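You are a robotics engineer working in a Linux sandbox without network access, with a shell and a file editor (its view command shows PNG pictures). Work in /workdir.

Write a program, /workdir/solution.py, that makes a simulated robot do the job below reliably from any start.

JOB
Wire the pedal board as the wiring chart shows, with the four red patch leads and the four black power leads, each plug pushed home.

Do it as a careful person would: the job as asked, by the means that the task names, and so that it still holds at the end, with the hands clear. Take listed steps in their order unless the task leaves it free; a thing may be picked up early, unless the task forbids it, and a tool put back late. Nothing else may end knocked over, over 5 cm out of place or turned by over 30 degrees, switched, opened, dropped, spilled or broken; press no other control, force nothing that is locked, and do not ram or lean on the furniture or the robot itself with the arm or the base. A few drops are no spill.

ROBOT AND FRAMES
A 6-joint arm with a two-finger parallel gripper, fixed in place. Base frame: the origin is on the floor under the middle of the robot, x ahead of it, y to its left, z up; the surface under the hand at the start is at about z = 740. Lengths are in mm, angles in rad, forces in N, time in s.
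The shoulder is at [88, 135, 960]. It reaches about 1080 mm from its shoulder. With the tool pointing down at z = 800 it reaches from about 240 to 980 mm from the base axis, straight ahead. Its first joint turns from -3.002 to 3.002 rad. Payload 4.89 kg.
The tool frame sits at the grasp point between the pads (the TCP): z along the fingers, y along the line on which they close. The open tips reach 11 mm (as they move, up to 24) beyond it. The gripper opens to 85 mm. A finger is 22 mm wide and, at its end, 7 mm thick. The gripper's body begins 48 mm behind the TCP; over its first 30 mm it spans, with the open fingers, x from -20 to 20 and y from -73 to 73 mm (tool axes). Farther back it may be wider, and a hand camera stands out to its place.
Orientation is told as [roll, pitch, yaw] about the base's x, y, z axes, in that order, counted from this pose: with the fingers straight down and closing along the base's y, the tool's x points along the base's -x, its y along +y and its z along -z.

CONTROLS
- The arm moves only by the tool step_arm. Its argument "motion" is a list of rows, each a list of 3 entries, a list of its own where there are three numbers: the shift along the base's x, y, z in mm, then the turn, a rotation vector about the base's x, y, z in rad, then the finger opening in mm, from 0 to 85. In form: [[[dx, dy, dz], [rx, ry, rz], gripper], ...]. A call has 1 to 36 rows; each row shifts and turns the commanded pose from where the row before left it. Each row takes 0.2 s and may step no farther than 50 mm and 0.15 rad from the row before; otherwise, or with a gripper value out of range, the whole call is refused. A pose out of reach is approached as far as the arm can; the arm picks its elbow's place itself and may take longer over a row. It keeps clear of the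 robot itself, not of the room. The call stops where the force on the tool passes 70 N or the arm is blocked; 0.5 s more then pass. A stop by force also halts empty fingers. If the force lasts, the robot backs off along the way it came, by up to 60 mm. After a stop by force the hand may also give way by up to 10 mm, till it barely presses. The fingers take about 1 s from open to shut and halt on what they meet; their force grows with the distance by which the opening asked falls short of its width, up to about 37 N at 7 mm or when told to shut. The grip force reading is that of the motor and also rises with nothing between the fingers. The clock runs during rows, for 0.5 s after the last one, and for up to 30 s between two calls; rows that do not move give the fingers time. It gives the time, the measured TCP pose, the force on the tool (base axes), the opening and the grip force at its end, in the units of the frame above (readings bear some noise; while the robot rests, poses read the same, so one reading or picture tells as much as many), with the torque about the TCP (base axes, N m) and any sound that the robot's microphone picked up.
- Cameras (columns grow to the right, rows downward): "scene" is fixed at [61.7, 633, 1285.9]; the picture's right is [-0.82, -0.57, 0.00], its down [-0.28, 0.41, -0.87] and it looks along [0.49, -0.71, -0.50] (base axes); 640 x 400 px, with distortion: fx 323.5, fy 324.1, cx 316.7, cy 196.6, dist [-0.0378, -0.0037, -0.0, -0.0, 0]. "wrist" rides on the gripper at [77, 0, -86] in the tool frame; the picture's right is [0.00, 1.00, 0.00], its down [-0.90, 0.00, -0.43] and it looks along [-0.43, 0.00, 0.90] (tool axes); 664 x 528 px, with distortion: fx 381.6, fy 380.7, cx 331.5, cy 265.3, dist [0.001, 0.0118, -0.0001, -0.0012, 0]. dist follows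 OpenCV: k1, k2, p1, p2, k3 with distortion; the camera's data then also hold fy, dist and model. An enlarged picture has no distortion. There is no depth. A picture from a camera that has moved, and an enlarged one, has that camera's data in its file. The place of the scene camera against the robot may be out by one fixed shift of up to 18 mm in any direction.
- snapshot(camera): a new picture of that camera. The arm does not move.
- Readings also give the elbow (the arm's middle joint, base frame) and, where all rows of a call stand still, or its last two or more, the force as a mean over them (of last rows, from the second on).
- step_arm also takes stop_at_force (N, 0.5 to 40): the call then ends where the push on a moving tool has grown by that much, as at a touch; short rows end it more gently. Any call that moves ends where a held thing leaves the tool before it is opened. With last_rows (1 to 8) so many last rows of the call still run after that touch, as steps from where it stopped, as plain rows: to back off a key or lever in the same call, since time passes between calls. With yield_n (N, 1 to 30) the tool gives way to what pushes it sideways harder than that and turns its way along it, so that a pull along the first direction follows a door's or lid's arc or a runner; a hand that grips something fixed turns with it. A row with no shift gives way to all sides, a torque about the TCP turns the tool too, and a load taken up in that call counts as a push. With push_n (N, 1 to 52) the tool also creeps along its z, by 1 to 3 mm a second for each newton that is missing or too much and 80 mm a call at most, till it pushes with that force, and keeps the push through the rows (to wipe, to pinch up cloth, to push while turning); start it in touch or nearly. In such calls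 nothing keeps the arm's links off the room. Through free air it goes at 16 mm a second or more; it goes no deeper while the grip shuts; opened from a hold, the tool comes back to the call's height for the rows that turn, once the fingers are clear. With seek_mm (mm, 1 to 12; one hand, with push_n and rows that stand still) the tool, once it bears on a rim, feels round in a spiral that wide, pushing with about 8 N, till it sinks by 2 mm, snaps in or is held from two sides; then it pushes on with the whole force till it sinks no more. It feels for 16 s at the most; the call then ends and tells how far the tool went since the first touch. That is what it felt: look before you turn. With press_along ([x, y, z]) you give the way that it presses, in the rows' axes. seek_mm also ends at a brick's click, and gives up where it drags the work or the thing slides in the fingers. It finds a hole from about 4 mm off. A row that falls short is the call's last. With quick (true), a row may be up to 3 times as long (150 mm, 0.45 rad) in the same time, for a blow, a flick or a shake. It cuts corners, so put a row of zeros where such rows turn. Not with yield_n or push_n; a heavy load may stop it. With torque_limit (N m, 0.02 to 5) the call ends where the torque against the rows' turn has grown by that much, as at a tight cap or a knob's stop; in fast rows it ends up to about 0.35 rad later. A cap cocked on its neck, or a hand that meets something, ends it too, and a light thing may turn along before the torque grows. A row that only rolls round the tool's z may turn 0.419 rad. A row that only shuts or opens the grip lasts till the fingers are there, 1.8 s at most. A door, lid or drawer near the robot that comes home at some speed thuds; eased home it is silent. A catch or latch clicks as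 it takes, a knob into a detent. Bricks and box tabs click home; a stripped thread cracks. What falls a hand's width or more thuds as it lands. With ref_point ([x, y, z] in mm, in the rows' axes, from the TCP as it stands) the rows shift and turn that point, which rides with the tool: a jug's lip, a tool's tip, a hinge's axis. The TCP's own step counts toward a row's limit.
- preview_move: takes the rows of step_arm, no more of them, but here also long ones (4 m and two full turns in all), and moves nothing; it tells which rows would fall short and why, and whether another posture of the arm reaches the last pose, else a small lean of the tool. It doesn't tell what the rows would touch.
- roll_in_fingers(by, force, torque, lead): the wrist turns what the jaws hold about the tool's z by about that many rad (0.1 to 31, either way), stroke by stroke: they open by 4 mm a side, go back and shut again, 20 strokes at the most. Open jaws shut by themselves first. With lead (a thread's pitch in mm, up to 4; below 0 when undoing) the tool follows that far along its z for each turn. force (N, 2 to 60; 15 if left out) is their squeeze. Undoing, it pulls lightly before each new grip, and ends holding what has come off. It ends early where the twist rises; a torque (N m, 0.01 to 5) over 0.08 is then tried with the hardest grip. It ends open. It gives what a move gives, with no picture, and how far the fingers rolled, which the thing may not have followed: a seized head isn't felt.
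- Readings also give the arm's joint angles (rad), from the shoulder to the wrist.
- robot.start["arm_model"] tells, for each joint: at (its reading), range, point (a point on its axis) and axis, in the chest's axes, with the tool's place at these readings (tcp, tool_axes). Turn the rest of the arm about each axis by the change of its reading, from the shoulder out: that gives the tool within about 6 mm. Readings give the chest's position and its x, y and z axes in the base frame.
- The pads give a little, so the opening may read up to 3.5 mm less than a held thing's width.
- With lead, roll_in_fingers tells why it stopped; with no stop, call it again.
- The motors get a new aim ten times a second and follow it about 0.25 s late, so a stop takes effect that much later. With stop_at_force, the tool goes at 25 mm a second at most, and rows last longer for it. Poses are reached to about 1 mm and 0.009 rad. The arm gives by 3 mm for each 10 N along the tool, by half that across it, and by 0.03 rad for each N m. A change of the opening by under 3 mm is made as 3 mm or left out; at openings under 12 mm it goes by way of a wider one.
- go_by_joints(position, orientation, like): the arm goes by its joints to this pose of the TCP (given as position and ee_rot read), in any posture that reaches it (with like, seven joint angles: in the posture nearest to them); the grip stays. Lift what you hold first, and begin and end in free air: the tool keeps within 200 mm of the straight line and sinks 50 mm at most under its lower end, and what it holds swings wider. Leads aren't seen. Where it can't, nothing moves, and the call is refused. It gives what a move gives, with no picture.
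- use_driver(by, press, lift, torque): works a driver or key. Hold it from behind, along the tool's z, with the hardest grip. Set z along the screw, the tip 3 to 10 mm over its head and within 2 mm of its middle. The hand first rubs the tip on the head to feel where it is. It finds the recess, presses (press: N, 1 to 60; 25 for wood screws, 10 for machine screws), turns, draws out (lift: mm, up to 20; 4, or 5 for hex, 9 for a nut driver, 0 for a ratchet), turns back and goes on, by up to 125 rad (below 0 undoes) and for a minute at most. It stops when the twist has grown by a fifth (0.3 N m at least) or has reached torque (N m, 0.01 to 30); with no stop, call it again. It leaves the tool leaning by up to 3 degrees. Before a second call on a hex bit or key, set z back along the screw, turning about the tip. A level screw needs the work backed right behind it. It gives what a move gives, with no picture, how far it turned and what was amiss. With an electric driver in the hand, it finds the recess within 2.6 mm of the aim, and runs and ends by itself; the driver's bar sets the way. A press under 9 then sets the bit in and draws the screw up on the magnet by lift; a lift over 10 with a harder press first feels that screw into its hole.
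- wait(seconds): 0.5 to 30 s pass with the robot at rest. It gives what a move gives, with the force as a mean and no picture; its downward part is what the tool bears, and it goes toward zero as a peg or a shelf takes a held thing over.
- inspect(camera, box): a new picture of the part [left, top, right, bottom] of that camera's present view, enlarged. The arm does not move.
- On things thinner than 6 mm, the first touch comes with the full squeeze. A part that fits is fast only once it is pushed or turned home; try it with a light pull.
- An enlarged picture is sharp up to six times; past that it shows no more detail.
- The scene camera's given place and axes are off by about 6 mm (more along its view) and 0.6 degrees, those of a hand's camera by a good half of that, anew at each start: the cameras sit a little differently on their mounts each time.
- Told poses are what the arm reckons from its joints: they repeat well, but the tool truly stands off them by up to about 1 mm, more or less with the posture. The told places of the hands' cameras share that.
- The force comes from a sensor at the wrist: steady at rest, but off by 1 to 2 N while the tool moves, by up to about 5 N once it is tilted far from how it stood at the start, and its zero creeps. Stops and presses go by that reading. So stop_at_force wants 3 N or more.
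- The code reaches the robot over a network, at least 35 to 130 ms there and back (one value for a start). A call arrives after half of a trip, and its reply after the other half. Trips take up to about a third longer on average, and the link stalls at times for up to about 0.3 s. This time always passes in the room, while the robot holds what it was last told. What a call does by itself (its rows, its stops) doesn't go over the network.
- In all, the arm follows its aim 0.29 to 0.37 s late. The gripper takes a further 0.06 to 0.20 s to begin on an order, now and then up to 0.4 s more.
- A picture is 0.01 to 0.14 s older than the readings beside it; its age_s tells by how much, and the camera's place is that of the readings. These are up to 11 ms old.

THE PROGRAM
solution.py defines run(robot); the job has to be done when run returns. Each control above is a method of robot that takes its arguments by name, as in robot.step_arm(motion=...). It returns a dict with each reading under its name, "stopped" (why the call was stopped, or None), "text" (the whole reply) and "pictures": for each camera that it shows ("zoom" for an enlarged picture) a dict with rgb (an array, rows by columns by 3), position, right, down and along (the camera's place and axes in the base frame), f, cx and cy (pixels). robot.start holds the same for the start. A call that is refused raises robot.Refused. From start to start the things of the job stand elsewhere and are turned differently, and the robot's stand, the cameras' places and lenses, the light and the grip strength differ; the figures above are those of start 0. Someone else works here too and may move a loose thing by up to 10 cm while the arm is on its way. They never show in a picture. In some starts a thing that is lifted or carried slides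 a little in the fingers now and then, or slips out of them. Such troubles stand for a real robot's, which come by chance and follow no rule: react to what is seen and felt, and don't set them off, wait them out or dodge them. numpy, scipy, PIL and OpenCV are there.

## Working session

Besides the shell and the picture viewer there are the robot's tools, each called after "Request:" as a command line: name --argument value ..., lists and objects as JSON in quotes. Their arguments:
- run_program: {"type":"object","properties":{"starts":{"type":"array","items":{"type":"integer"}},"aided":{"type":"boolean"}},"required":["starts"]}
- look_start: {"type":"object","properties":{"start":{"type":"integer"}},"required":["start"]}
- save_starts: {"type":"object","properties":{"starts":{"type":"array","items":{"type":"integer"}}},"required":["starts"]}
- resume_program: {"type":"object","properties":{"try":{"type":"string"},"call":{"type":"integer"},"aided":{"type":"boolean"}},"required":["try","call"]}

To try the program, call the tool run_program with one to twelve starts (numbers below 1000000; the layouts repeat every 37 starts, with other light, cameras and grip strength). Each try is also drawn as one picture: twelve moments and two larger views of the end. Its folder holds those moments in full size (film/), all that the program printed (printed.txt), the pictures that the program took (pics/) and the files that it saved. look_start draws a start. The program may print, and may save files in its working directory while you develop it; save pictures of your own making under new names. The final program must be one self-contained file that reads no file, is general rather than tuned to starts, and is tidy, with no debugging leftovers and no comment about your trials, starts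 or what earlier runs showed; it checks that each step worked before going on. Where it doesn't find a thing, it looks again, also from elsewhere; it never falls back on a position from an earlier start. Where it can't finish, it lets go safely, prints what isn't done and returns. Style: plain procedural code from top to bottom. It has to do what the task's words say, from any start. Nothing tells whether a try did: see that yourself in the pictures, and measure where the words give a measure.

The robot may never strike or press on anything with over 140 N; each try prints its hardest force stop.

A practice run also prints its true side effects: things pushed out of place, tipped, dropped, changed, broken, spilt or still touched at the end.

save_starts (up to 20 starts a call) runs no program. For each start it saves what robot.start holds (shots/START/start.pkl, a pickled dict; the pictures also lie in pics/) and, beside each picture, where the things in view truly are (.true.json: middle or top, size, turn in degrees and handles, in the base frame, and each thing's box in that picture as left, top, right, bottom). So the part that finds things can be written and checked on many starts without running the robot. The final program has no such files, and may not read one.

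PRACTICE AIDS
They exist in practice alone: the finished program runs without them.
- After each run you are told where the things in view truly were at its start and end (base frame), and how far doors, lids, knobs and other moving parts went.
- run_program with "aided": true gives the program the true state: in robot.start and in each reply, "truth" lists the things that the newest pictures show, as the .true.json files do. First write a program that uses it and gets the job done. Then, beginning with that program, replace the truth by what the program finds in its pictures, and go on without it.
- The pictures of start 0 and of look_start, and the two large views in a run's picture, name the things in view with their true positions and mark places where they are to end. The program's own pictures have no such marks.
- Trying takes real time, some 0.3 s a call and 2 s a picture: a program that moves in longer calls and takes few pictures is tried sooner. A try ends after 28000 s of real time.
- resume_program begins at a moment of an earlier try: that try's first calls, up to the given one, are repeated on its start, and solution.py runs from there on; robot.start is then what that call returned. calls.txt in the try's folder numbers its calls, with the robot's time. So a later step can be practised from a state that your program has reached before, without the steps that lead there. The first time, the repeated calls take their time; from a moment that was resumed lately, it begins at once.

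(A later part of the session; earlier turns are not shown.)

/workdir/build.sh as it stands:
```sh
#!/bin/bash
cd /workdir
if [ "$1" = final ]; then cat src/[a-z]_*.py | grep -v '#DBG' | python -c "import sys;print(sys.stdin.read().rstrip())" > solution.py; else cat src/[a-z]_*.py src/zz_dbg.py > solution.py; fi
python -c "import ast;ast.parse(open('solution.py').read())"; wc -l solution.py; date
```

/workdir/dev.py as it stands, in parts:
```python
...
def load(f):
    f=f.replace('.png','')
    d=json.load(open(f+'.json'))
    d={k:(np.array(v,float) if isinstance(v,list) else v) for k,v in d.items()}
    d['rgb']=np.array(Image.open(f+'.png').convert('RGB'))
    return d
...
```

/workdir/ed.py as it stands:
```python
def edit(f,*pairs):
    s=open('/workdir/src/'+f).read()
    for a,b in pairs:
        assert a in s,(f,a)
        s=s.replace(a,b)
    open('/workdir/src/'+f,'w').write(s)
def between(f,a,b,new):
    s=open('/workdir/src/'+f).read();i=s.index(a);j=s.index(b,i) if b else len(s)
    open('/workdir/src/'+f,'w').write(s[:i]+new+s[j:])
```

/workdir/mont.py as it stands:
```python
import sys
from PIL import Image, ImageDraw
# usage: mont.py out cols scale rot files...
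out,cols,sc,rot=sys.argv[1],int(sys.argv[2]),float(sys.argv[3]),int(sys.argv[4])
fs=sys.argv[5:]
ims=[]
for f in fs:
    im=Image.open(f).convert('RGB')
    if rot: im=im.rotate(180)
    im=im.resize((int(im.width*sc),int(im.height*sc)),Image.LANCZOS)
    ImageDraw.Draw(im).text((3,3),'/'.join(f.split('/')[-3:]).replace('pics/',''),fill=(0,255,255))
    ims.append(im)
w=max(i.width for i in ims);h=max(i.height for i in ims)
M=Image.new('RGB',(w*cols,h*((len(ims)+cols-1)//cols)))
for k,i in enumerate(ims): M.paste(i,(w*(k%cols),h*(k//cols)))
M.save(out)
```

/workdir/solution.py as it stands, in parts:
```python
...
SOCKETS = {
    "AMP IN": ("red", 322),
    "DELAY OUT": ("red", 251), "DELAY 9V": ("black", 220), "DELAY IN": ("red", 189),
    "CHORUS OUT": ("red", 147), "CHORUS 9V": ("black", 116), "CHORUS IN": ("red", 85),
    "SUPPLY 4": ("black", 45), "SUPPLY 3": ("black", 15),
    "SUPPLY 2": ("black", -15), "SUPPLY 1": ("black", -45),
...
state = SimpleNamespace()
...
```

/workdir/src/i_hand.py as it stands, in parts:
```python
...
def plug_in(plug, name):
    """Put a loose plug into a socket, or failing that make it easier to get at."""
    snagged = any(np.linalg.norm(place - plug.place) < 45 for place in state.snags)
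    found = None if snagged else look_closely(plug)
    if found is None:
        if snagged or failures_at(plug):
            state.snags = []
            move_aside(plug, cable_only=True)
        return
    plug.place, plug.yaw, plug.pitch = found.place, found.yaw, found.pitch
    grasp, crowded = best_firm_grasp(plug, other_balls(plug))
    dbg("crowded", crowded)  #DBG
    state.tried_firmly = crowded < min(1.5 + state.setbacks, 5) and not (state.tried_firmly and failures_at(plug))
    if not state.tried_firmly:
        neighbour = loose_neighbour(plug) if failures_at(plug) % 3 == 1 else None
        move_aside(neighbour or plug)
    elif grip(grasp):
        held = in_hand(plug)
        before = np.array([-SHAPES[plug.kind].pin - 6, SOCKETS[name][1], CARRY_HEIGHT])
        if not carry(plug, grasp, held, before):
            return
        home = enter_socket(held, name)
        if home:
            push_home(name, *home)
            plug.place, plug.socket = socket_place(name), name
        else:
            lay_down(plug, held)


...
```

```bash
cd /workdir && python summ.py 034; grep -v ' seat \| board ' runs/034_start24/log.txt | cut -c1-150 | head -50
```

```text
034_start24  0:DeO/sw/CARRYstop 1:DeO/sw/w0.0 2:DeO/ASIDEc/w3.6 3:DeO/s-7+/GAP DELAY 9V 1.0 END16 OK
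  896 p0 cal [ 678.18 -552.54  740.26] [-3.36  0.42 -5.97  0.   -0.    0.  ]
  897 p2 SURVEY 0 8 (3 4 7 4 10 34 10 9) .
  897 p2 JOB <red [-40.3 234.2   7. ] y-0.42 p0.00 > DELAY OUT
  904 p4 close <red [-40.3 234.2   7. ] y-0.42 p0.00 > <red [-47.2 217.8  44.6] y-0.54 p0.22 > 0.62
  904 p4 crowded -4.02
  910 p4 down 0.00 [-15.47   9.2    0.  ] [ 0.14  0.09 -0.42] [ 0.09 -0.3   0.1 ] False
  914 p4 grip 14.00 42.10 [ 0.82 -0.09 -0.23]
  918 p4 carried 72.12 False 14.00 [ 1.57 -2.78 -0.4 ] stopped in row 4: the force on the tool changed by as much as was asked; the commanded pose now
  929 p6 SURVEY 1 8 (3 5 12 4 11 30 10 9) .
  929 p6 JOB <red [-63.8 225.6   7. ] y-0.68 p0.00 > DELAY OUT
  936 p8 close <red [-63.8 225.6   7. ] y-0.68 p0.00 > <red [-69.5 213.2  38.8] y-0.80 p0.26 > 0.64
  936 p8 crowded -3.08
  942 p8 down 0.00 [-16.67  17.27   0.  ] [-0.62  0.05  0.45] [0.31 0.19 0.1 ] False
  947 p8 grip 0.00 34.20 [ 0.75  0.26 -0.05]
  960 p10 SURVEY 2 8 (2 5 6 4 10 25 11 9) .
  960 p10 JOB <red [-65.4 214.6   7. ] y-0.80 p0.00 > DELAY OUT
  967 p12 close <red [-65.4 214.6   7. ] y-0.80 p0.00 > <red [-67.2 207.7  22.7] y-0.83 p0.10 > 0.64
  967 p12 crowded 11.22
  967 p12 aside <red [-67.2 207.7  22.7] y-0.83 p0.10 > [-119.74  270.51    6.05] 2.50 0.00 <red [-57.2 267.6   7. ] y-0.83 p0.00 >
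  974 p12 down 0.00 [0. 0. 0.] [ 0.44  0.08 -0.06] [-0.04 -0.8  -0.1 ] False
  976 p12 grip 3.60 41.60 [ 0.07 -0.28 -0.53]
  993 p14 SURVEY 3 8 (2 5 6 4 10 19 10 9) .
  993 p14 JOB <red [-24.7 234.4   7. ] y-0.42 p0.00 > DELAY OUT
 1000 p16 close <red [-24.7 234.4   7. ] y-0.42 p0.00 > <red [-23.7 232.2   6.1] y-0.46 p-0.05 > 0.68
 1000 p16 crowded -1.96
 1006 p16 down 0.00 [0. 0. 0.] [ 0.16 -0.07  0.1 ] [0.33 0.59 0.8 ] False
 1008 p16 grip 14.00 42.00 [ 0.01 -0.07  0.25]
 1015 p16 carried 33.81 True 14.00 [ 0.26 -0.81 -0.6 ] None
 1017 p16 before [-34.2    0.03   0.15] [ 0.99 -0.25 -0.1 ] False
 1019 p16 rim [-26.7   -0.11  -1.05] [-0.13 -0.59 -0.4 ]
 1027 p16 seek [-7.29 -0.3   0.15] [-5.48 -0.75 -1.38]  stopped in row 3: it sank and bears again, or is held from two sides; the commanded pose is no
 1029 p16 push DELAY OUT [ 1.82 -0.02 -1.2 ] [-15.09   1.12  -0.87] (0.01 0.44 0.11) snap False
 1031 p16 pressed [ 1.92 -0.    0.  ] [-19.29   0.27   1.22] snap
 1044 p18 SURVEY 4 8 (3 4 6 4 9 17 10 9) .
 1060 p34 NOTE GAP DELAY 9V 1.0
 1065 p34 down 0.00 [0. 0. 0.] [-0.05 -0.23 -0.26] [0.8  0.06 0.6 ] False
 1067 p34 grip 11.60 42.10 [ 0.49 -0.06  0.35]
 1069 p34 pressed [ 1.09 -0.15  0.1 ] [-13.5    0.06   2.85] snap
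 1082 p36 SURVEY 5 8 (2 4 6 4 10 17 9 9) .
 1101 p52 END 16
```

```bash
cd /workdir && python - <<'E'
from ed import *
edit('i_hand.py',("np.linalg.norm(place - plug.place) < 45","np.linalg.norm(place[:2] - plug.place[:2]) < 45"))
E
cat > inject3.py <<'E'

INJ = {}
def plan_next_lead(leads, links):
    r = INJ.setdefault('r', np.random.default_rng(int(abs(state.origin[0]) * 1000)))
    links = [l for l in links if any(x.kind == SOCKETS[l[0]][0] for x in leads)]
    if not links: return None
    link = links[r.integers(len(links))]; kind = SOCKETS[link[0]][0]
    same = sorted((l for l in links if SOCKETS[l[0]][0] == kind), key=lambda l: SOCKETS[l[0]][1] + SOCKETS[l[1]][1])
    ls = sorted((l for l in leads if l.kind == kind), key=lambda l: l.plugs[0].place[1] + l.plugs[1].place[1])
    k = int(np.clip(same.index(link) + r.choice([-1, 0, 0, 0, 0, 1]), 0, len(ls) - 1)); e = r.integers(2)
    return sorted(ls[k].plugs, key=lambda p: p.place[1])[e], sorted(link, key=lambda n: SOCKETS[n][1])[e]
E
./build.sh; cat inject3.py >> solution.py
```

```text
1371 solution.py
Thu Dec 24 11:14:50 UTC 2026
```

Request:
run_program --starts '[98,94,95,96,97,99,100,112,116,121]'

```text
start 98: the program ran to its end; ended at 1981 s after 1009 calls; force stops 0; side effects: none; picture: runs/035_start98/film.png
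truly, at the start (base frame, mm): red patch lead middle [473.0, -807.0, 743.0]; red patch plug middle [575.0, -788.0, 747.0], turned -68.0 degrees; red patch plug middle [559.0, -749.0, 747.0], turned -68.0 degrees; black power lead middle [507.0, -685.0, 742.0]; black power plug middle [603.0, -708.0, 746.0], turned -91.0 degrees; black power plug middle [604.0, -666.0, 746.0], turned -91.0 degrees; black power lead middle [500.0, -606.0, 742.0]; black power plug middle [597.0, -630.0, 746.0], turned -92.0 degrees; black power plug middle [598.0, -588.0, 746.0], turned -92.0 degrees; red patch lead middle [503.0, -519.0, 743.0]; red patch plug middle [605.0, -539.0, 747.0], turned -89.0 degrees; red patch plug middle [604.0, -497.0, 747.0], turned -89.0 degrees; black power lead middle [506.0, -458.0, 742.0]; black power plug middle [605.0, -461.0, 746.0], turned -79.0 degrees; black power plug middle [597.0, -419.0, 746.0], turned -79.0 degrees; red patch lead middle [502.0, -356.0, 743.0]
truly, at the end (base frame, mm): red patch lead middle [541.0, -608.0, 767.0]; red patch plug middle [672.0, -638.0, 775.0], turned -87.0 degrees; red patch plug middle [590.0, -607.0, 747.0], turned -97.0 degrees; black power lead middle [591.0, -673.0, 759.0]; black power plug middle [675.0, -773.0, 775.0], turned -88.0 degrees; black power plug middle [667.0, -598.0, 775.0], turned -87.0 degrees; black power lead middle [577.0, -617.0, 755.0]; black power plug middle [671.0, -669.0, 775.0], turned -88.0 degrees; black power plug middle [666.0, -568.0, 775.0], turned -87.0 degrees; red patch lead middle [581.0, -728.0, 762.0]; red patch plug middle [682.0, -742.0, 775.0], turned -87.0 degrees; red patch plug middle [681.0, -700.0, 775.0], turned -88.0 degrees; black power lead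 middle [569.0, -493.0, 758.0]; black power plug middle [665.0, -538.0, 775.0], turned -88.0 degrees; black power plug middle [660.0, -438.0, 775.0], turned -87.0 degrees; red patch lead middle [566.0, -391.0, 759.0]
Stopped: no way was found to go on. Not seen to be wired: PHASE OUT - CHORUS IN.

start 94: the program ran to its end; ended at 848 s after 451 calls; force stops 0; side effects: none; picture: runs/035_start94/film.png
truly, at the start (base frame, mm): red patch lead middle [211.0, -558.0, 743.0]; red patch plug middle [303.0, -605.0, 747.0], turned -106.0 degrees; red patch plug middle [315.0, -565.0, 747.0], turned -106.0 degrees; black power lead middle [329.0, -460.0, 742.0]; black power plug middle [393.0, -535.0, 746.0], turned -127.0 degrees; black power plug middle [419.0, -502.0, 746.0], turned -127.0 degrees; black power lead middle [373.0, -387.0, 742.0]; black power plug middle [430.0, -467.0, 746.0], turned -132.0 degrees; black power plug middle [458.0, -436.0, 746.0], turned -132.0 degrees; red patch lead middle [461.0, -331.0, 743.0]; red patch plug middle [509.0, -423.0, 747.0], turned -141.0 degrees; red patch plug middle [541.0, -397.0, 747.0], turned -141.0 degrees; black power lead middle [479.0, -261.0, 742.0]; black power plug middle [539.0, -340.0, 746.0], turned -130.0 degrees; black power plug middle [566.0, -308.0, 746.0], turned -130.0 degrees; red patch lead middle [556.0, -193.0, 743.0]
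truly, at the end (base frame, mm): red patch lead middle [388.0, -521.0, 762.0]; red patch plug middle [448.0, -604.0, 775.0], turned -134.0 degrees; red patch plug middle [477.0, -573.0, 775.0], turned -134.0 degrees; black power lead middle [419.0, -497.0, 762.0]; black power plug middle [421.0, -620.0, 775.0], turned -134.0 degrees; black power plug middle [542.0, -494.0, 775.0], turned -134.0 degrees; black power lead middle [459.0, -445.0, 758.0]; black power plug middle [493.0, -545.0, 775.0], turned -134.0 degrees; black power plug middle [563.0, -473.0, 775.0], turned -134.0 degrees; red patch lead middle [513.0, -405.0, 766.0]; red patch plug middle [520.0, -529.0, 775.0], turned -134.0 degrees; red patch plug middle [638.0, -406.0, 775.0], turned -134.0 degrees; black power lead middle [553.0, -348.0, 758.0]; black power plug middle [583.0, -451.0, 775.0], turned -134.0 degrees; black power plug middle [653.0, -378.0, 775.0], turned -134.0 degrees; red patch lead middle [622.0, -277.0, 764.0]
All eight leads are wired as the chart shows, each plug home.

start 95: the program ran to its end; ended at 515 s after 736 calls; force stops 0; side effects: none; picture: runs/035_start95/film.png
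truly, at the start (base frame, mm): red patch lead middle [-25.0, -773.0, 743.0]; red patch plug middle [24.0, -865.0, 747.0], turned -141.0 degrees; red patch plug middle [56.0, -838.0, 747.0], turned -141.0 degrees; black power lead middle [62.0, -747.0, 742.0]; black power plug middle [121.0, -826.0, 746.0], turned -131.0 degrees; black power plug middle [149.0, -794.0, 746.0], turned -131.0 degrees; black power lead middle [114.0, -684.0, 742.0]; black power plug middle [168.0, -768.0, 746.0], turned -135.0 degrees; black power plug middle [198.0, -738.0, 746.0], turned -135.0 degrees; red patch lead middle [137.0, -620.0, 743.0]; red patch plug middle [204.0, -699.0, 747.0], turned -128.0 degrees; red patch plug middle [230.0, -666.0, 747.0], turned -128.0 degrees; black power lead middle [218.0, -529.0, 742.0]; red patch lead middle [280.0, -497.0, 743.0]; red patch plug middle [339.0, -582.0, 747.0], turned -133.0 degrees; red patch plug middle [368.0, -552.0, 747.0], turned -133.0 degrees
truly, at the end (base frame, mm): red patch lead middle [-25.0, -773.0, 743.0]; red patch plug middle [24.0, -865.0, 747.0], turned -141.0 degrees; red patch plug middle [56.0, -838.0, 747.0], turned -141.0 degrees; black power lead middle [62.0, -747.0, 742.0]; black power plug middle [121.0, -826.0, 746.0], turned -131.0 degrees; black power plug middle [149.0, -794.0, 746.0], turned -131.0 degrees; black power lead middle [114.0, -684.0, 742.0]; black power plug middle [168.0, -768.0, 746.0], turned -135.0 degrees; black power plug middle [198.0, -738.0, 746.0], turned -135.0 degrees; red patch lead middle [137.0, -620.0, 743.0]; red patch plug middle [204.0, -699.0, 747.0], turned -128.0 degrees; red patch plug middle [230.0, -666.0, 747.0], turned -128.0 degrees; black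 power lead middle [218.0, -529.0, 742.0]; black power plug middle [267.0, -615.0, 746.0], turned -139.0 degrees; black power plug middle [298.0, -587.0, 746.0], turned -139.0 degrees; red patch lead middle [280.0, -497.0, 743.0]
Stopped: the pedal board wasn't found. Not seen to be wired: DRIVE OUT - PHASE IN, PHASE OUT - CHORUS IN, CHORUS OUT - DELAY IN, DELAY OUT - AMP IN, SUPPLY 1 - DRIVE 9V, SUPPLY 2 - PHASE 9V, SUPPLY 3 - CHORUS 9V, SUPPLY 4 - DELAY 9V.

start 96: the program ran to its end; ended at 1420 s after 737 calls; force stops 0; side effects: none; picture: runs/035_start96/film.png
truly, at the start (base frame, mm): red patch lead middle [550.0, -614.0, 743.0]; red patch plug middle [649.0, -644.0, 747.0], turned -95.0 degrees; red patch plug middle [653.0, -602.0, 747.0], turned -95.0 degrees; black power lead middle [551.0, -536.0, 742.0]; black power plug middle [649.0, -548.0, 746.0], turned -85.0 degrees; black power plug middle [645.0, -506.0, 746.0], turned -85.0 degrees; black power lead middle [525.0, -464.0, 742.0]; black power plug middle [624.0, -465.0, 746.0], turned -78.0 degrees; black power plug middle [616.0, -424.0, 746.0], turned -78.0 degrees; red patch lead middle [539.0, -352.0, 743.0]; red patch plug middle [637.0, -383.0, 747.0], turned -96.0 degrees; red patch plug middle [642.0, -341.0, 747.0], turned -96.0 degrees; black power lead middle [565.0, -289.0, 742.0]; black power plug middle [662.0, -310.0, 746.0], turned -90.0 degrees; black power plug middle [662.0, -268.0, 746.0], turned -90.0 degrees; red patch lead middle [555.0, -222.0, 743.0]
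truly, at the end (base frame, mm): red patch lead middle [614.0, -577.0, 762.0]; red patch plug middle [714.0, -596.0, 775.0], turned -91.0 degrees; red patch plug middle [715.0, -554.0, 775.0], turned -92.0 degrees; black power lead middle [616.0, -470.0, 757.0]; black power plug middle [708.0, -523.0, 775.0], turned -92.0 degrees; black power plug middle [711.0, -422.0, 775.0], turned -92.0 degrees; black power lead middle [638.0, -370.0, 762.0]; black power plug middle [570.0, -428.0, 746.0], turned 166.0 degrees; black power plug middle [710.0, -452.0, 775.0], turned -92.0 degrees; red patch lead middle [631.0, -400.0, 760.0]; red patch plug middle [717.0, -492.0, 775.0], turned -92.0 degrees; red patch plug middle [722.0, -323.0, 775.0], turned -91.0 degrees; black power lead middle [632.0, -367.0, 762.0]; black power plug middle [711.0, -392.0, 775.0], turned -91.0 degrees; black power plug middle [714.0, -292.0, 775.0], turned -90.0 degrees; red patch lead middle [627.0, -119.0, 763.0]
Stopped: no way was found to go on. Not seen to be wired: CHORUS OUT - DELAY IN, SUPPLY 1 - DRIVE 9V.

start 97: the program ran to its end; ended at 1263 s after 643 calls; force stops 0; side effects: none; picture: runs/035_start97/film.png
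truly, at the start (base frame, mm): red patch lead middle [503.0, -706.0, 743.0]; red patch plug middle [602.0, -736.0, 747.0], turned -95.0 degrees; red patch plug middle [606.0, -695.0, 747.0], turned -95.0 degrees; black power lead middle [452.0, -581.0, 742.0]; black power plug middle [549.0, -601.0, 746.0], turned -89.0 degrees; black power plug middle [549.0, -559.0, 746.0], turned -89.0 degrees; black power lead middle [523.0, -581.0, 743.0]; black power plug middle [618.0, -600.0, 746.0], turned -89.0 degrees; black power plug middle [618.0, -558.0, 746.0], turned -89.0 degrees; red patch lead middle [456.0, -473.0, 743.0]; red patch plug middle [558.0, -491.0, 747.0], turned -89.0 degrees; red patch plug middle [557.0, -449.0, 747.0], turned -89.0 degrees; black power lead middle [478.0, -409.0, 742.0]; black power plug middle [577.0, -413.0, 746.0], turned -80.0 degrees; black power plug middle [570.0, -372.0, 746.0], turned -80.0 degrees; red patch lead middle [495.0, -309.0, 743.0]
truly, at the end (base frame, mm): red patch lead middle [576.0, -669.0, 761.0]; red patch plug middle [676.0, -696.0, 775.0], turned -92.0 degrees; red patch plug middle [677.0, -654.0, 775.0], turned -92.0 degrees; black power lead middle [579.0, -569.0, 759.0]; black power plug middle [670.0, -623.0, 775.0], turned -93.0 degrees; black power plug middle [675.0, -522.0, 775.0], turned -92.0 degrees; black power lead middle [584.0, -637.0, 761.0]; black power plug middle [666.0, -727.0, 775.0], turned -93.0 degrees; black power plug middle [673.0, -552.0, 775.0], turned -92.0 degrees; red patch lead middle [590.0, -334.0, 764.0]; red patch plug middle [690.0, -360.0, 775.0], turned -92.0 degrees; red patch plug middle [691.0, -318.0, 775.0], turned -93.0 degrees; black power lead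 middle [584.0, -439.0, 759.0]; black power plug middle [676.0, -492.0, 775.0], turned -93.0 degrees; black power plug middle [680.0, -391.0, 775.0], turned -92.0 degrees; red patch lead middle [593.0, -504.0, 762.0]
All eight leads are wired as the chart shows, each plug home.

start 99: the program ran to its end; ended at 1368 s after 679 calls; force stops 0; side effects: none; picture: runs/035_start99/film.png
truly, at the start (base frame, mm): red patch lead middle [502.0, -666.0, 743.0]; red patch plug middle [604.0, -648.0, 747.0], turned -68.0 degrees; red patch plug middle [589.0, -609.0, 747.0], turned -68.0 degrees; black power lead middle [581.0, -580.0, 742.0]; black power lead middle [511.0, -475.0, 742.0]; black power plug middle [610.0, -468.0, 746.0], turned -74.0 degrees; black power plug middle [598.0, -428.0, 746.0], turned -74.0 degrees; red patch lead middle [573.0, -395.0, 743.0]; red patch plug middle [677.0, -393.0, 747.0], turned -77.0 degrees; red patch plug middle [667.0, -352.0, 747.0], turned -77.0 degrees; black power lead middle [520.0, -300.0, 742.0]; black power plug middle [619.0, -307.0, 746.0], turned -82.0 degrees; black power plug middle [613.0, -266.0, 746.0], turned -82.0 degrees; red patch lead middle [565.0, -199.0, 744.0]; red patch plug middle [665.0, -225.0, 747.0], turned -93.0 degrees; red patch plug middle [667.0, -188.0, 747.0], turned -94.0 degrees
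truly, at the end (base frame, mm): red patch lead middle [635.0, -576.0, 761.0]; red patch plug middle [736.0, -599.0, 775.0], turned -91.0 degrees; red patch plug middle [736.0, -557.0, 775.0], turned -91.0 degrees; black power lead middle [643.0, -516.0, 752.0]; black power plug middle [705.0, -642.0, 746.0], turned -138.0 degrees; black power plug middle [730.0, -425.0, 775.0], turned -91.0 degrees; black power lead middle [649.0, -533.0, 764.0]; black power plug middle [726.0, -631.0, 775.0], turned -88.0 degrees; black power plug middle [729.0, -455.0, 775.0], turned -91.0 degrees; red patch lead middle [648.0, -408.0, 762.0]; red patch plug middle [737.0, -495.0, 775.0], turned -91.0 degrees; red patch plug middle [739.0, -325.0, 775.0], turned -90.0 degrees; black power lead middle [638.0, -346.0, 762.0]; black power plug middle [732.0, -294.0, 775.0], turned -90.0 degrees; red patch lead middle [642.0, -121.0, 764.0]; red patch plug middle [742.0, -159.0, 775.0], turned -91.0 degrees
Stopped: no way was found to go on. Not seen to be wired: SUPPLY 2 - PHASE 9V.

start 100: the program ran to its end; ended at 1017 s after 522 calls; force stops 0; side effects: none; picture: runs/035_start100/film.png
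truly, at the start (base frame, mm): red patch lead middle [231.0, -587.0, 743.0]; red patch plug middle [324.0, -633.0, 747.0], turned -103.0 degrees; red patch plug middle [334.0, -592.0, 747.0], turned -103.0 degrees; black power lead middle [329.0, -369.0, 743.0]; black power plug middle [333.0, -471.0, 746.0], turned -171.0 degrees; black power plug middle [359.0, -457.0, 746.0], turned -172.0 degrees; black power lead middle [402.0, -408.0, 742.0]; black power plug middle [455.0, -492.0, 746.0], turned -139.0 degrees; black power plug middle [484.0, -463.0, 746.0], turned -134.0 degrees; red patch lead middle [445.0, -344.0, 743.0]; red patch plug middle [499.0, -432.0, 747.0], turned -137.0 degrees; red patch plug middle [529.0, -404.0, 747.0], turned -137.0 degrees; black power lead middle [515.0, -275.0, 742.0]; black power plug middle [558.0, -364.0, 746.0], turned -142.0 degrees; black power plug middle [591.0, -339.0, 746.0], turned -142.0 degrees; red patch lead middle [553.0, -231.0, 743.0]
truly, at the end (base frame, mm): red patch lead middle [383.0, -513.0, 768.0]; red patch plug middle [444.0, -597.0, 775.0], turned -134.0 degrees; red patch plug middle [473.0, -567.0, 775.0], turned -133.0 degrees; black power lead middle [415.0, -492.0, 761.0]; black power plug middle [417.0, -614.0, 775.0], turned -134.0 degrees; black power plug middle [538.0, -488.0, 775.0], turned -134.0 degrees; black power lead middle [455.0, -439.0, 757.0]; black power plug middle [489.0, -539.0, 775.0], turned -134.0 degrees; black power plug middle [558.0, -466.0, 775.0], turned -134.0 degrees; red patch lead middle [508.0, -402.0, 762.0]; red patch plug middle [516.0, -522.0, 775.0], turned -134.0 degrees; red patch plug middle [633.0, -400.0, 775.0], turned -133.0 degrees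; black power lead middle [593.0, -309.0, 768.0]; black power plug middle [600.0, -423.0, 775.0], turned -134.0 degrees; black power plug middle [721.0, -296.0, 775.0], turned -133.0 degrees; red patch lead middle [614.0, -274.0, 768.0]
All eight leads are wired as the chart shows, each plug home.

start 112: the program ran to its end; ended at 1057 s after 582 calls; force stops 0; side effects: none; picture: runs/035_start112/film.png
truly, at the start (base frame, mm): red patch lead middle [525.0, -763.0, 743.0]; red patch plug middle [629.0, -762.0, 747.0], turned -78.0 degrees; red patch plug middle [620.0, -721.0, 747.0], turned -78.0 degrees; black power lead middle [499.0, -590.0, 743.0]; black power plug middle [580.0, -648.0, 746.0], turned -114.0 degrees; black power plug middle [595.0, -609.0, 746.0], turned -112.0 degrees; black power lead middle [567.0, -569.0, 742.0]; black power plug middle [665.0, -586.0, 746.0], turned -87.0 degrees; black power plug middle [662.0, -544.0, 746.0], turned -87.0 degrees; red patch lead middle [552.0, -450.0, 743.0]; red patch plug middle [646.0, -492.0, 747.0], turned -102.0 degrees; red patch plug middle [655.0, -451.0, 747.0], turned -102.0 degrees; black power lead middle [572.0, -385.0, 742.0]; black power plug middle [667.0, -413.0, 746.0], turned -95.0 degrees; black power plug middle [670.0, -372.0, 746.0], turned -95.0 degrees; red patch lead middle [517.0, -293.0, 743.0]
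truly, at the end (base frame, mm): red patch lead middle [617.0, -658.0, 764.0]; red patch plug middle [717.0, -682.0, 775.0], turned -91.0 degrees; red patch plug middle [718.0, -640.0, 775.0], turned -91.0 degrees; black power lead middle [630.0, -611.0, 759.0]; black power plug middle [708.0, -713.0, 775.0], turned -92.0 degrees; black power plug middle [711.0, -538.0, 775.0], turned -91.0 degrees; black power lead middle [622.0, -571.0, 756.0]; black power plug middle [710.0, -609.0, 775.0], turned -91.0 degrees; black power plug middle [712.0, -508.0, 775.0], turned -90.0 degrees; red patch lead middle [630.0, -491.0, 764.0]; red patch plug middle [719.0, -578.0, 775.0], turned -91.0 degrees; red patch plug middle [723.0, -408.0, 775.0], turned -91.0 degrees; black power lead middle [628.0, -414.0, 755.0]; black power plug middle [713.0, -478.0, 775.0], turned -92.0 degrees; black power plug middle [715.0, -377.0, 775.0], turned -91.0 degrees; red patch lead middle [623.0, -324.0, 764.0]
All eight leads are wired as the chart shows, each plug home.

start 116: the program ran to its end; ended at 1493 s after 780 calls; force stops 0; side effects: none; picture: runs/035_start116/film.png
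truly, at the start (base frame, mm): red patch lead middle [499.0, -690.0, 743.0]; red patch plug middle [603.0, -695.0, 747.0], turned -81.0 degrees; red patch plug middle [596.0, -653.0, 747.0], turned -81.0 degrees; black power lead middle [440.0, -571.0, 742.0]; black power plug middle [534.0, -599.0, 746.0], turned -95.0 degrees; black power plug middle [538.0, -558.0, 746.0], turned -95.0 degrees; black power lead middle [519.0, -528.0, 742.0]; black power plug middle [616.0, -552.0, 746.0], turned -89.0 degrees; black power plug middle [615.0, -510.0, 746.0], turned -89.0 degrees; red patch lead middle [487.0, -407.0, 743.0]; red patch plug middle [586.0, -436.0, 747.0], turned -94.0 degrees; red patch plug middle [590.0, -394.0, 747.0], turned -94.0 degrees; black power lead middle [502.0, -350.0, 742.0]; black power plug middle [601.0, -359.0, 746.0], turned -83.0 degrees; black power plug middle [596.0, -318.0, 746.0], turned -83.0 degrees; red patch lead middle [467.0, -246.0, 744.0]
truly, at the end (base frame, mm): red patch lead middle [573.0, -448.0, 767.0]; red patch plug middle [665.0, -530.0, 775.0], turned -90.0 degrees; red patch plug middle [663.0, -360.0, 775.0], turned -89.0 degrees; black power lead middle [573.0, -581.0, 761.0]; black power plug middle [659.0, -665.0, 775.0], turned -90.0 degrees; black power plug middle [657.0, -491.0, 775.0], turned -89.0 degrees; black power lead middle [581.0, -396.0, 771.0]; black power plug middle [656.0, -430.0, 775.0], turned -90.0 degrees; black power plug middle [655.0, -330.0, 775.0], turned -88.0 degrees; red patch lead middle [570.0, -621.0, 764.0]; red patch plug middle [666.0, -593.0, 775.0], turned -89.0 degrees; red patch plug middle [667.0, -634.0, 775.0], turned -89.0 degrees; black power lead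 middle [569.0, -531.0, 767.0]; black power plug middle [658.0, -562.0, 775.0], turned -89.0 degrees; black power plug middle [657.0, -461.0, 775.0], turned -89.0 degrees; red patch lead middle [562.0, -280.0, 762.0]
All eight leads are wired as the chart shows, each plug home.

start 121: the program ran to its end; ended at 952 s after 518 calls; force stops 0; side effects: none; picture: runs/035_start121/film.png
truly, at the start (base frame, mm): red patch lead middle [494.0, -662.0, 743.0]; red patch plug middle [558.0, -743.0, 747.0], turned -130.0 degrees; red patch plug middle [585.0, -711.0, 747.0], turned -130.0 degrees; black power lead middle [505.0, -600.0, 742.0]; black power plug middle [595.0, -649.0, 746.0], turned -110.0 degrees; black power plug middle [600.0, -610.0, 746.0], turned -110.0 degrees; black power lead middle [524.0, -538.0, 742.0]; black power plug middle [615.0, -571.0, 746.0], turned -97.0 degrees; black power plug middle [625.0, -530.0, 746.0], turned -93.0 degrees; red patch lead middle [483.0, -468.0, 743.0]; red patch plug middle [583.0, -495.0, 747.0], turned -93.0 degrees; red patch plug middle [586.0, -453.0, 747.0], turned -93.0 degrees; black power lead middle [512.0, -382.0, 742.0]; black power plug middle [605.0, -417.0, 746.0], turned -99.0 degrees; black power plug middle [611.0, -376.0, 746.0], turned -99.0 degrees; red patch lead middle [479.0, -317.0, 743.0]
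truly, at the end (base frame, mm): red patch lead middle [589.0, -662.0, 765.0]; red patch plug middle [691.0, -678.0, 775.0], turned -87.0 degrees; red patch plug middle [689.0, -636.0, 775.0], turned -87.0 degrees; black power lead middle [598.0, -630.0, 758.0]; black power plug middle [684.0, -709.0, 775.0], turned -88.0 degrees; black power plug middle [676.0, -535.0, 775.0], turned -87.0 degrees; black power lead middle [585.0, -566.0, 756.0]; black power plug middle [680.0, -606.0, 775.0], turned -87.0 degrees; black power plug middle [675.0, -505.0, 775.0], turned -87.0 degrees; red patch lead middle [592.0, -491.0, 763.0]; red patch plug middle [686.0, -574.0, 775.0], turned -88.0 degrees; red patch plug middle [679.0, -405.0, 775.0], turned -87.0 degrees; black power lead middle [578.0, -428.0, 758.0]; black power plug middle [674.0, -475.0, 775.0], turned -87.0 degrees; black power plug middle [669.0, -374.0, 775.0], turned -87.0 degrees; red patch lead middle [576.0, -316.0, 758.0]
All eight leads are wired as the chart shows, each plug home.
```

```bash
cd /workdir && python summ.py 035
```

```text
035_start94  0:Ph9/s 1:Su2/sw/s 2:AmI/s-7+ 3:DeO/s-7+ 4:Su3+ 5:Ch9/sw/s 6:De9/fit0.43/ASIDE/blk3 7:Dr9/s 8:Su1/sw+ 9:DrO+ 10:PhI/sw+ 11:ChO+ 12:DeI+ 13:Su4+ 14:De9/sw/blk10 15:De9/sw/s 16:PhO/sw+ 17:ChI/sw+ END16 OK
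035_start95  [0:6leads] 1:AmI/blk181/BOARDMOVED/BOARDMOVED/BOARDMOVED/BOARDMOVED/BOARDMOVED/BOARDMOVED [2:5leads] [3:5leads] [4:4leads] 4:De9/blk369/BOARDMOVED/BOARDMOVED/BOARDMOVED/BOARDMOVED/BOARDMOVED/BOARDMOVED [5:7leads] 6:PhI/blk189/BOARDMOVED/BOARDMOVED/BOARDMOVED/BOARDMOVED/BOARDMOVED/BOARDMOVED [7:6leads] 8:PhO/sw/blk144/BOARDMOVED/BOARDMOVED/BOARDMOVED/BOARDMOVED/BOARDMOVED/BOARDMOVED [9:7leads] 10:Su1/sw/blk153/BOARDMOVED/BOARDMOVED/BOARDMOVED/BOARDMOVED/BOARDMOVED/BOARDMOVED [11:6leads] 12:Su3/sw/blk149/BOARDMOVED/BOARDMOVED/BOARDMOVED/BOARDMOVED/BOARDMOVED/BOARDMOVED 13:AmI/sw/blk251/BOARDMOVED/BOARDMOVED/BOARDMOVED/BOARDMOVED/BOARDMOVED/BOARDMOVED 14:Su4/sw/blk199/BOARDMOVED/BOARDMOVED/BOARDMOVED/BOARDMOVED/BOARDMOVED/BOARDMOVED 15:ChI/sw/blk144/BOARDMOVED/BOARDMOVED/BOARDMOVED/BOARDMOVED/BOARDMOVED/BOARDMOVED [16:7leads] 17:DeO/sw/blk341/BOARDMOVED/BOARDMOVED/BOARDMOVED/BOARDMOVED/BOARDMOVED/BOARDMOVED 18:ChI/ASIDE/blk130 END0 | ound. Not seen to be wired: DRIVE OUT - PHASE IN, PHASE OUT - CHORUS IN, CHORUS OUT - DELAY IN, DELAY OUT - AMP IN, SUPPLY 1 - DRIVE 9V, SUPPLY 2 - PHASE 9V, SUPPLY 3 - CHORUS 9V, SUPPLY 4 - DELAY 9V.
035_start96  0:Su3/s 1:Ch9/s 2:PhI+ 3:DrO+/BOARDMOVED 4:Ph9/SIDE/s 5:Su2/s 6:Su4/s 7:De9/s 8:ChI/sw+ 9:PhO/ASIDE/w8.3 10:PhO/ASIDE 11:PhO/s-5+ 12:Su1/fit0.43/ASIDEc/w1.9 13:Su1/s 14:Dr9/ASIDEc/w2.6 15:Dr9/ASIDE/CARRYstop 16:Dr9/ASIDEc/w2.9 17:AmI/sw+ 18:DeO/sw+ [19:7leads] 20:DeI+ [21:7leads] [22:7leads] [23:7leads] 23:ChO/sw/blk9 [24:7leads] [25:7leads] [26:7leads] 26:ChO/ASIDE/blk11 [27:7leads] [28:7leads] [29:7leads] 29:ChO/sw 30:ChO/ASIDEc/w4.5 [31:6leads] 32:ChO/sw/CAUGHT [33:7leads] 34:ChO/ASIDE/blk13 [35:7leads] 36:ChO/sw/CARRYstop [37:7leads] 38:ChO/ASIDE/blk18 [39:7leads] 40:ChO/ASIDE/CARRYstop/CAUGHT/CAUGHT [41:7leads] 42:ChO/ASIDEc/blk5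 [43:7leads] 44:ChO/ASIDE/CARRYstop/CAUGHT/CAUGHT [45:7leads] 46:ChO/ASIDEc/blk3 [47:7leads] 48:Dr9/ASIDE/CARRYstop 49:Dr9/ASIDEc/blk6 50:Dr9/ASIDE/CARRYstop END14 | Stopped: no way was found to go on. Not seen to be wired: CHORUS OUT - DELAY IN, SUPPLY 1 - DRIVE 9V.
035_start97  0:Dr9/s 1:Su1/s 2:Su2/ASIDEc/w2.4 3:Ph9/sw/s 4:Su2/s 5:PhO+ 6:ChI/sw---+ 7:Su4/s 8:De9/s-2+ 9:PhI/sw+ 10:DrO/sw+ 11:AmI/ASIDEc/w4.0/BOARDMOVED 12:DeO+ 13:AmI/s-2+/BOARDMOVED 14:ChO/sw/CARRYstop 15:Su3/ASIDE/blk6 16:Su3/sw/s 17:Ch9/sw/s 18:DeI/sw+ 19:ChO/ASIDEc/w4.4 20:ChO/ASIDE/CARRYstop 21:ChO/ASIDEc/w4.4 22:ChO/ASIDE/CARRYstop 23:ChO/ASIDE/CARRYstop 24:ChO/ASIDE/CARRYstop 25:ChO/sw+/GAP CHORUS IN 1.5 END16 OK
035_start98  0:DrO+ 1:PhI/sw+ 2:AmI/ASIDE/w8.4 3:AmI/sw+ 4:DeO/sw+ 5:Dr9/fit0.40/SIDE/s 6:Su1/s 7:ChO+ 8:DeI/sw-+ 9:Ph9/sw/s 10:Su2/s 11:Su3+ 12:Ch9/sw/s 13:De9/SIDE/BOARDMOVED 14:PhO+ 15:ChI/sw/CARRYstop 16:ChI/ASIDEc/w3.5/CAUGHT/CAUGHT/CAUGHT/CAUGHT/CAUGHT/CAUGHT 17:ChI/ASIDEc/w3.5/CAUGHT 18:ChI/ASIDEc/blk5 19:ChI/ASIDEc/w3.5/CAUGHT 20:ChI/ASIDEc/blk3 21:ChI/ASIDEc/blk4 22:ChI/ASIDEc/w4.0/CAUGHT 23:De9/SIDE/s 24:Su4/ASIDEc/w2.4 25:Su4/ASIDE/blk32 26:Su4/ASIDE/blk31 27:Su4/ASIDEc/w2.4 28:Su4/SIDE [29:7leads] [30:7leads] 31:Su4/ASIDE/CARRYstop 32:Su4/ASIDEc/w2.9 33:Su4/sw/CARRYstop 34:Su4/ASIDEc/w2.4 35:Su4/ASIDEc/w2.9 36:Su4/sw/s 37:ChI/ASIDEc/w3.5/CAUGHT 38:ChI/ASIDEc/w3.5/CAUGHT 39:ChI/ASIDEc/blk4 40:ChI/ASIDEc/blk4 41:ChI/ASIDEc/blk4 42:ChI/ASIDEc/blk5 43:ChI/ASIDEc/w3.5/CAUGHT 44:ChI/ASIDEc/blk4 45:ChI/ASIDEc/w3.5/CAUGHT 46:ChI/ASIDEc/w4.0/CAUGHT 47:ChI/ASIDEc/w4.4/CAUGHT/CAUGHT/CAUGHT/CAUGHT/CAUGHT/CAUGHT 48:ChI/sw/blk7 49:ChI/ASIDEc/w3.5/CAUGHT 50:ChI/ASIDEc/w4.0/CAUGHT 51:ChI/sw/blk6 END15 | Stopped: no way was found to go on. Not seen to be wired: PHASE OUT - CHORUS IN.
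035_start99  0:Su3/s 1:Ch9/s 2:DrO+ 3:PhI/ASIDE/blk33 4:PhI/ASIDE 5:PhI/sw/s-6+ 6:De9/s 7:Su4/s 8:Su1/sw/s 9:Dr9/sw+ 10:DeI+ 11:ChO--+ 12:AmI/s-7+ 13:DeO+ 14:ChI/sw+ 15:PhO/SIDE/s-26 16:PhO+ 17:Su2+ [18:7leads] [19:7leads] 20:Ph9/ASIDE/blk23 21:Ph9/SIDE 22:Ph9/ASIDE/blk24 [23:7leads] [24:7leads] 25:Ph9/ASIDE/blk25 [26:7leads] [27:7leads] 28:Ph9/SIDE/CAUGHT/CAUGHT 29:Ph9/ASIDE/blk7 30:Ph9/SIDE/BOARDMOVED [31:7leads] [32:7leads] 33:Ph9/ASIDEc/blk28 34:Ph9/ASIDE/blk25 35:Ph9/ASIDE/blk29 36:Ph9/SIDE 37:Ph9/ASIDE/blk27 38:Ph9/ASIDE/blk9 39:Ph9/SIDE 40:Ph9/ASIDE/blk30 END15 | Stopped: no way was found to go on. Not seen to be wired: SUPPLY 2 - PHASE 9V.
035_start100  0:AmI+ 1:DeO/s-8+ [2:7leads] 3:DeI+ [4:7leads] 5:ChO+ [6:7leads] 7:De9/ASIDEc/w2.4 8:Su4/sw/s 9:De9/s 10:Su2/s 11:Ph9/s 12:PhI-+ 13:DrO+ 14:Dr9/ASIDEc/w2.8 15:Su3/sw/blk4 16:ChI+ 17:PhO/sw+ 18:Dr9/sw+ 19:Su1/blk10 20:Su1/fit0.44/ASIDEc/w2.4/CAUGHT/CAUGHT/CAUGHT/CAUGHT 21:Su1/sw/s 22:Ch9/sw/s 23:Su3/s [24:7leads] END16 OK
035_start112  0:Su1/sw/s 1:Dr9/s [2:7leads] 3:De9/s [4:7leads] 5:Su4/SIDE/CARRYdrop [6:7leads] 7:Su4/sw+ [8:7leads] 9:AmI+ [10:7leads] 11:DeO+ [12:7leads] 13:Su2/SIDE/w10.8/s 14:Ph9/w10.8-----/GAP SUPPLY 2 1.0/GAP SUPPLY 4 1.0 16:Ph9/sw/s/BOARDMOVED 17:PhI/s-8+ 18:DrO+ 19:Ch9/sw/s 20:Su3/SIDE+/BOARDMOVED 21:ChO+ 22:DeI/sw/s-9+ 23:ChI/sw/blk2+ [24:7leads] 25:PhO/sw/s-6+/GAP DELAY 9V 1.0 END16 OK
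035_start116  0:ChI+ 1:PhO/sw/s-8-+ 2:DeO+ 3:AmI+ 4:Ph9/ASIDEc/w2.7 5:Su3/SIDE/s 6:Ch9+ [7:7leads] 8:DrO/CARRYstop [9:7leads] 10:De9/s [11:7leads] [12:7leads] 13:Su4/SIDE/w0.0 14:Su4/ASIDEc/w2.3 [15:7leads] 16:Su4/sw/s 17:ChO/sw/CARRYstop 18:Su1/ASIDE 19:Su2/sw/CARRYstop 20:Dr9/s [21:7leads] 22:Su1/sw/s [23:7leads] 24:Su2/ASIDEc/w2.7 25:ChO/sw+ 26:DeI/SIDE/s-6+ [27:7leads] 28:DrO/ASIDE/blk17 [29:7leads] 30:Ph9/ASIDEc/w2.1 31:Ph9/s 32:Su2/s [33:7leads] [34:7leads] [35:7leads] 35:PhI/sw/blk6 36:DrO/CARRYstop/BOARDMOVED [37:7leads] 38:DrO/ASIDEc/blk3 [39:7leads] 40:DrO/ASIDE/w6.3 41:PhI/ASIDEc/w4.0 42:PhI/sw-----/GAP PHASE IN 1.8/GAP SUPPLY 2 1.0/GAP SUPPLY 4 1.5 44:DrO/sw+ END16 OK
035_start121  0:DeI/s-8-+ 1:ChO/s-8+ 2:Dr9/s-0+ 3:Su1/s 4:ChI+ 5:PhO/sw+ 6:Ph9/SIDE/s 7:Su2/SIDE/s 8:Ch9+ 9:Su3/sw/s-1+ 10:PhI+ 11:DrO-+/BOARDMOVED 12:Su4/s 13:De9/s 14:AmI+ 15:DeO/ASIDEc/w3.9 16:DeO/SIDE 17:DeO/ASIDEc/w3.9/CAUGHT 18:DeO/sw+/GAP DELAY 9V 1.2 END16 OK
```

```bash
cd /workdir && grep -v ' seat ' runs/035_start95/log.txt | head -14 | cut -c1-170; head -34 runs/035_start95/calls.txt | tr '\n' ';'; python - <<'E'
import glob,json,numpy as np
for f in sorted(glob.glob('runs/035_start95/pics/*_wrist.json'))[:20]:
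    j=json.load(open(f));print(f[-14:],np.round(j['position']),np.round(j['right'],2),np.round(j['along'],2))
E
python mont.py /tmp/m.png 5 0.48 0 $(ls runs/035_start95/pics/*_wrist.png | head -20)
```

```text
   22 p0 cal [ 251.16 -761.74  739.05] [ 1.8  -5.05 -0.31  0.   -0.    0.  ]
   27 p0 board (1.00 1.00) [-0. -0.] [ 0.01 -0.  ]
   27 p2 SURVEY 0 6 (25 18 26 16 15 12) .
   30 p4 SURVEY 1 8 (2 3 30 3 7 7 9 10) .
   30 p4 JOB <red [-57.7 232.    7. ] y0.00 p0.00 > AMP IN
   34 p6 close <red [-57.7 232.    7. ] y0.00 p0.00 > <red [-51.7 237.   -7.7] y-0.02 p0.09 > 0.84
   34 p6 crowded -5.86
   37 p6 down 0.00 [0. 0. 0.] [-14.32 -63.28 181.06] [ 0.42 -0.01  0.5 ] False
   42 p6 board (0.00 0.38) [0. 0.] [33.79 50.97]
   61 p6 NOTE BOARDMOVED
   62 p6 board (0.81 0.37) [  9.68 -20.77] [21.16 52.8 ]
   65 p6 NOTE BOARDMOVED
   66 p6 board (0.84 0.48) [ -2.17 -30.05] [7.41 0.14]
   69 p6 NOTE BOARDMOVED
1 3.7 s step_arm;2 3.7 s snapshot;3 4.8 s step_arm;4 4.9 s snapshot;5 7.1 s step_arm;6 7.1 s snapshot;7 9.3 s step_arm;8 9.4 s snapshot;9 10.5 s step_arm;10 10.6 s snapshot;11 11.9 s step_arm;12 11.9 s snapshot;13 13.7 s step_arm;14 13.7 s snapshot;15 15.1 s step_arm;16 15.1 s snapshot;17 16.0 s step_arm;18 16.1 s snapshot;19 16.9 s step_arm;20 17.0 s snapshot;21 17.9 s step_arm;22 17.9 s snapshot;23 19.7 s step_arm;24 19.7 s snapshot;25 20.6 s step_arm;26 20.7 s snapshot;27 21.6 s step_arm;28 21.6 s snapshot;29 22.5 s step_arm;30 22.6 s snapshot;31 27.3 s step_arm;32 27.3 s snapshot;33 27.4 s inspect;34 27.5 s inspect;000_wrist.json [-214. -363. 1201.] [0. 1. 0.] [ 0.43  0.   -0.9 ]
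002_wrist.json [ 346. -390. 1216.] [ 0.54  0.84 -0.  ] [ 0.45 -0.29 -0.84]
004_wrist.json [ 336. -408. 1215.] [0.57 0.82 0.  ] [ 0.45 -0.31 -0.84]
007_wrist.json [ 294. -432. 1214.] [0.65 0.76 0.  ] [ 0.42 -0.35 -0.84]
009_wrist.json [ 246. -443. 1215.] [0.72 0.7  0.  ] [ 0.38 -0.39 -0.84]
011_wrist.json [ 229. -467. 1216.] [0.76 0.65 0.01] [ 0.36 -0.41 -0.84]
013_wrist.json [ 169. -563. 1197.] [0.72 0.7  0.  ] [ 0.39 -0.4  -0.83]
016_wrist.json [ 151. -619. 1027.] [0.7  0.72 0.  ] [ 0.47 -0.46 -0.76]
018_wrist.json [ 189. -587.  995.] [ 0.69  0.72 -0.  ] [ 0.48 -0.47 -0.74]
020_wrist.json [ 181. -598.  985.] [0.65 0.76 0.  ] [ 0.52 -0.43 -0.74]
022_wrist.json [ 180. -601.  985.] [ 0.65  0.76 -0.01] [ 0.51 -0.44 -0.74]
024_wrist.json [ 179. -603.  982.] [ 0.65  0.76 -0.  ] [ 0.52 -0.44 -0.73]
027_wrist.json [ 169. -614.  971.] [0.64 0.77 0.05] [ 0.55 -0.41 -0.73]
029_wrist.json [ 168. -612.  970.] [0.65 0.76 0.05] [ 0.54 -0.42 -0.73]
031_wrist.json [ 167. -613.  970.] [0.65 0.76 0.05] [ 0.54 -0.42 -0.73]
033_wrist.json [ 166. -614.  968.] [0.65 0.76 0.05] [ 0.53 -0.41 -0.74]
036_wrist.json [ 160. -611. 1080.] [0.67 0.74 0.03] [ 0.41 -0.33 -0.85]
054_wrist.json [ 197. -567. 1140.] [0.7  0.71 0.08] [ 0.31 -0.2  -0.93]
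056_wrist.json [ 195. -565. 1144.] [0.7  0.71 0.09] [ 0.32 -0.2  -0.93]
059_wrist.json [ 196. -564. 1147.] [0.7  0.71 0.09] [ 0.32 -0.2  -0.93]
```

View /workdir/runs/035_start95/film.png

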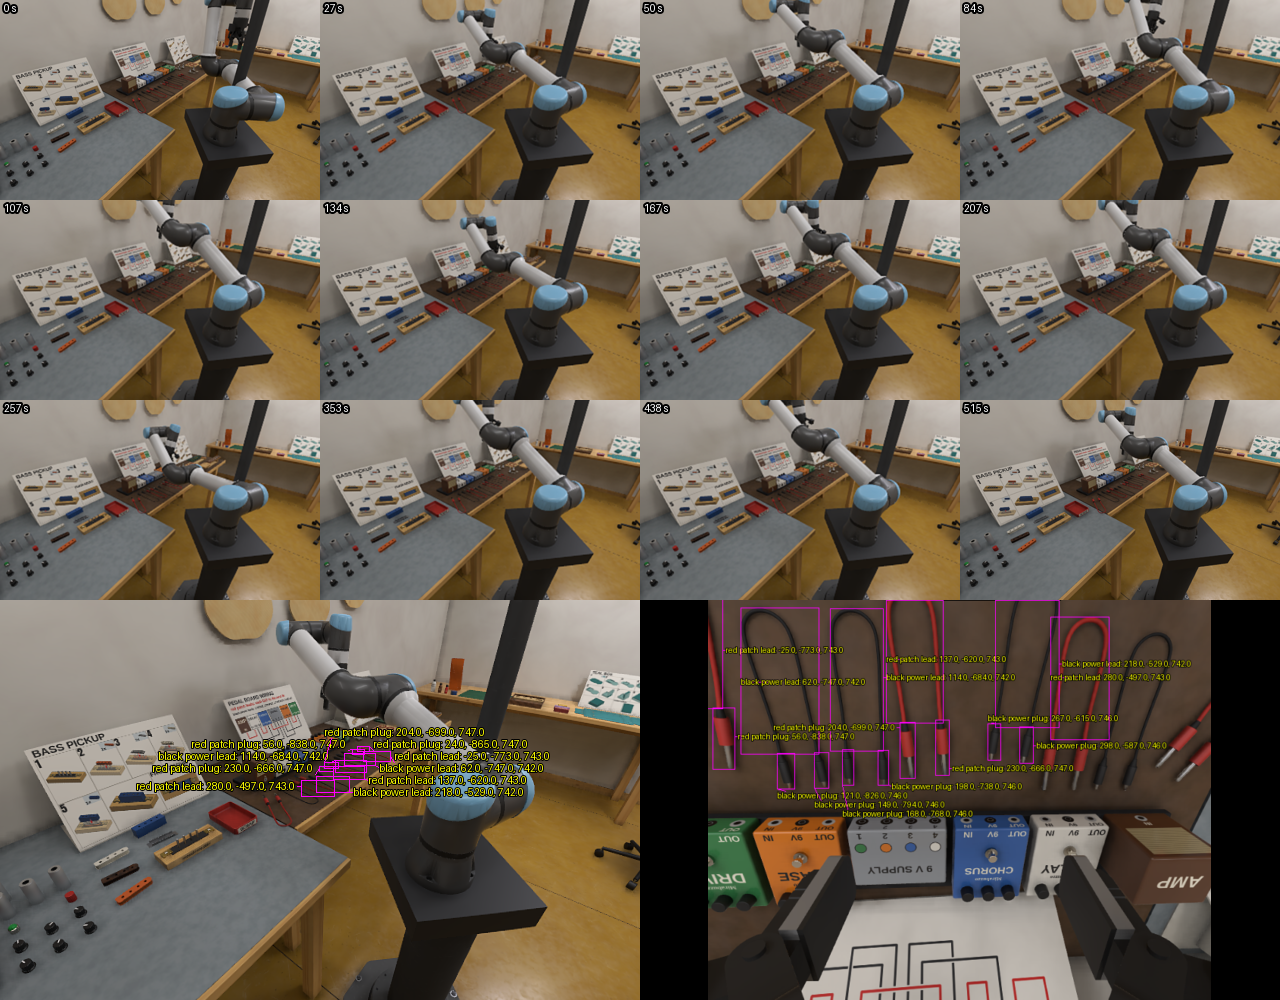

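Request:
save_starts --starts '[95,132,169,206,243,280,317,354,391,428,131,168,205,242,279,137,174,211,248,285]'

```text
shots/95: start.pkl, pics/000_scene.true.json, pics/000_wrist.true.json
shots/132: start.pkl, pics/000_scene.true.json, pics/000_wrist.true.json
shots/169: start.pkl, pics/000_scene.true.json, pics/000_wrist.true.json
shots/206: start.pkl, pics/000_scene.true.json, pics/000_wrist.true.json
shots/243: start.pkl, pics/000_scene.true.json, pics/000_wrist.true.json
shots/280: start.pkl, pics/000_scene.true.json, pics/000_wrist.true.json
shots/317: start.pkl, pics/000_scene.true.json, pics/000_wrist.true.json
shots/354: start.pkl, pics/000_scene.true.json, pics/000_wrist.true.json
shots/391: start.pkl, pics/000_scene.true.json, pics/000_wrist.true.json
shots/428: start.pkl, pics/000_scene.true.json, pics/000_wrist.true.json
shots/131: start.pkl, pics/000_scene.true.json, pics/000_wrist.true.json
shots/168: start.pkl, pics/000_scene.true.json, pics/000_wrist.true.json
shots/205: start.pkl, pics/000_scene.true.json, pics/000_wrist.true.json
shots/242: start.pkl, pics/000_scene.true.json, pics/000_wrist.true.json
shots/279: start.pkl, pics/000_scene.true.json, pics/000_wrist.true.json
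shots/137: start.pkl, pics/000_scene.true.json, pics/000_wrist.true.json
shots/174: start.pkl, pics/000_scene.true.json, pics/000_wrist.true.json
shots/211: start.pkl, pics/000_scene.true.json, pics/000_wrist.true.json
shots/248: start.pkl, pics/000_scene.true.json, pics/000_wrist.true.json
shots/285: start.pkl, pics/000_scene.true.json, pics/000_wrist.true.json
```

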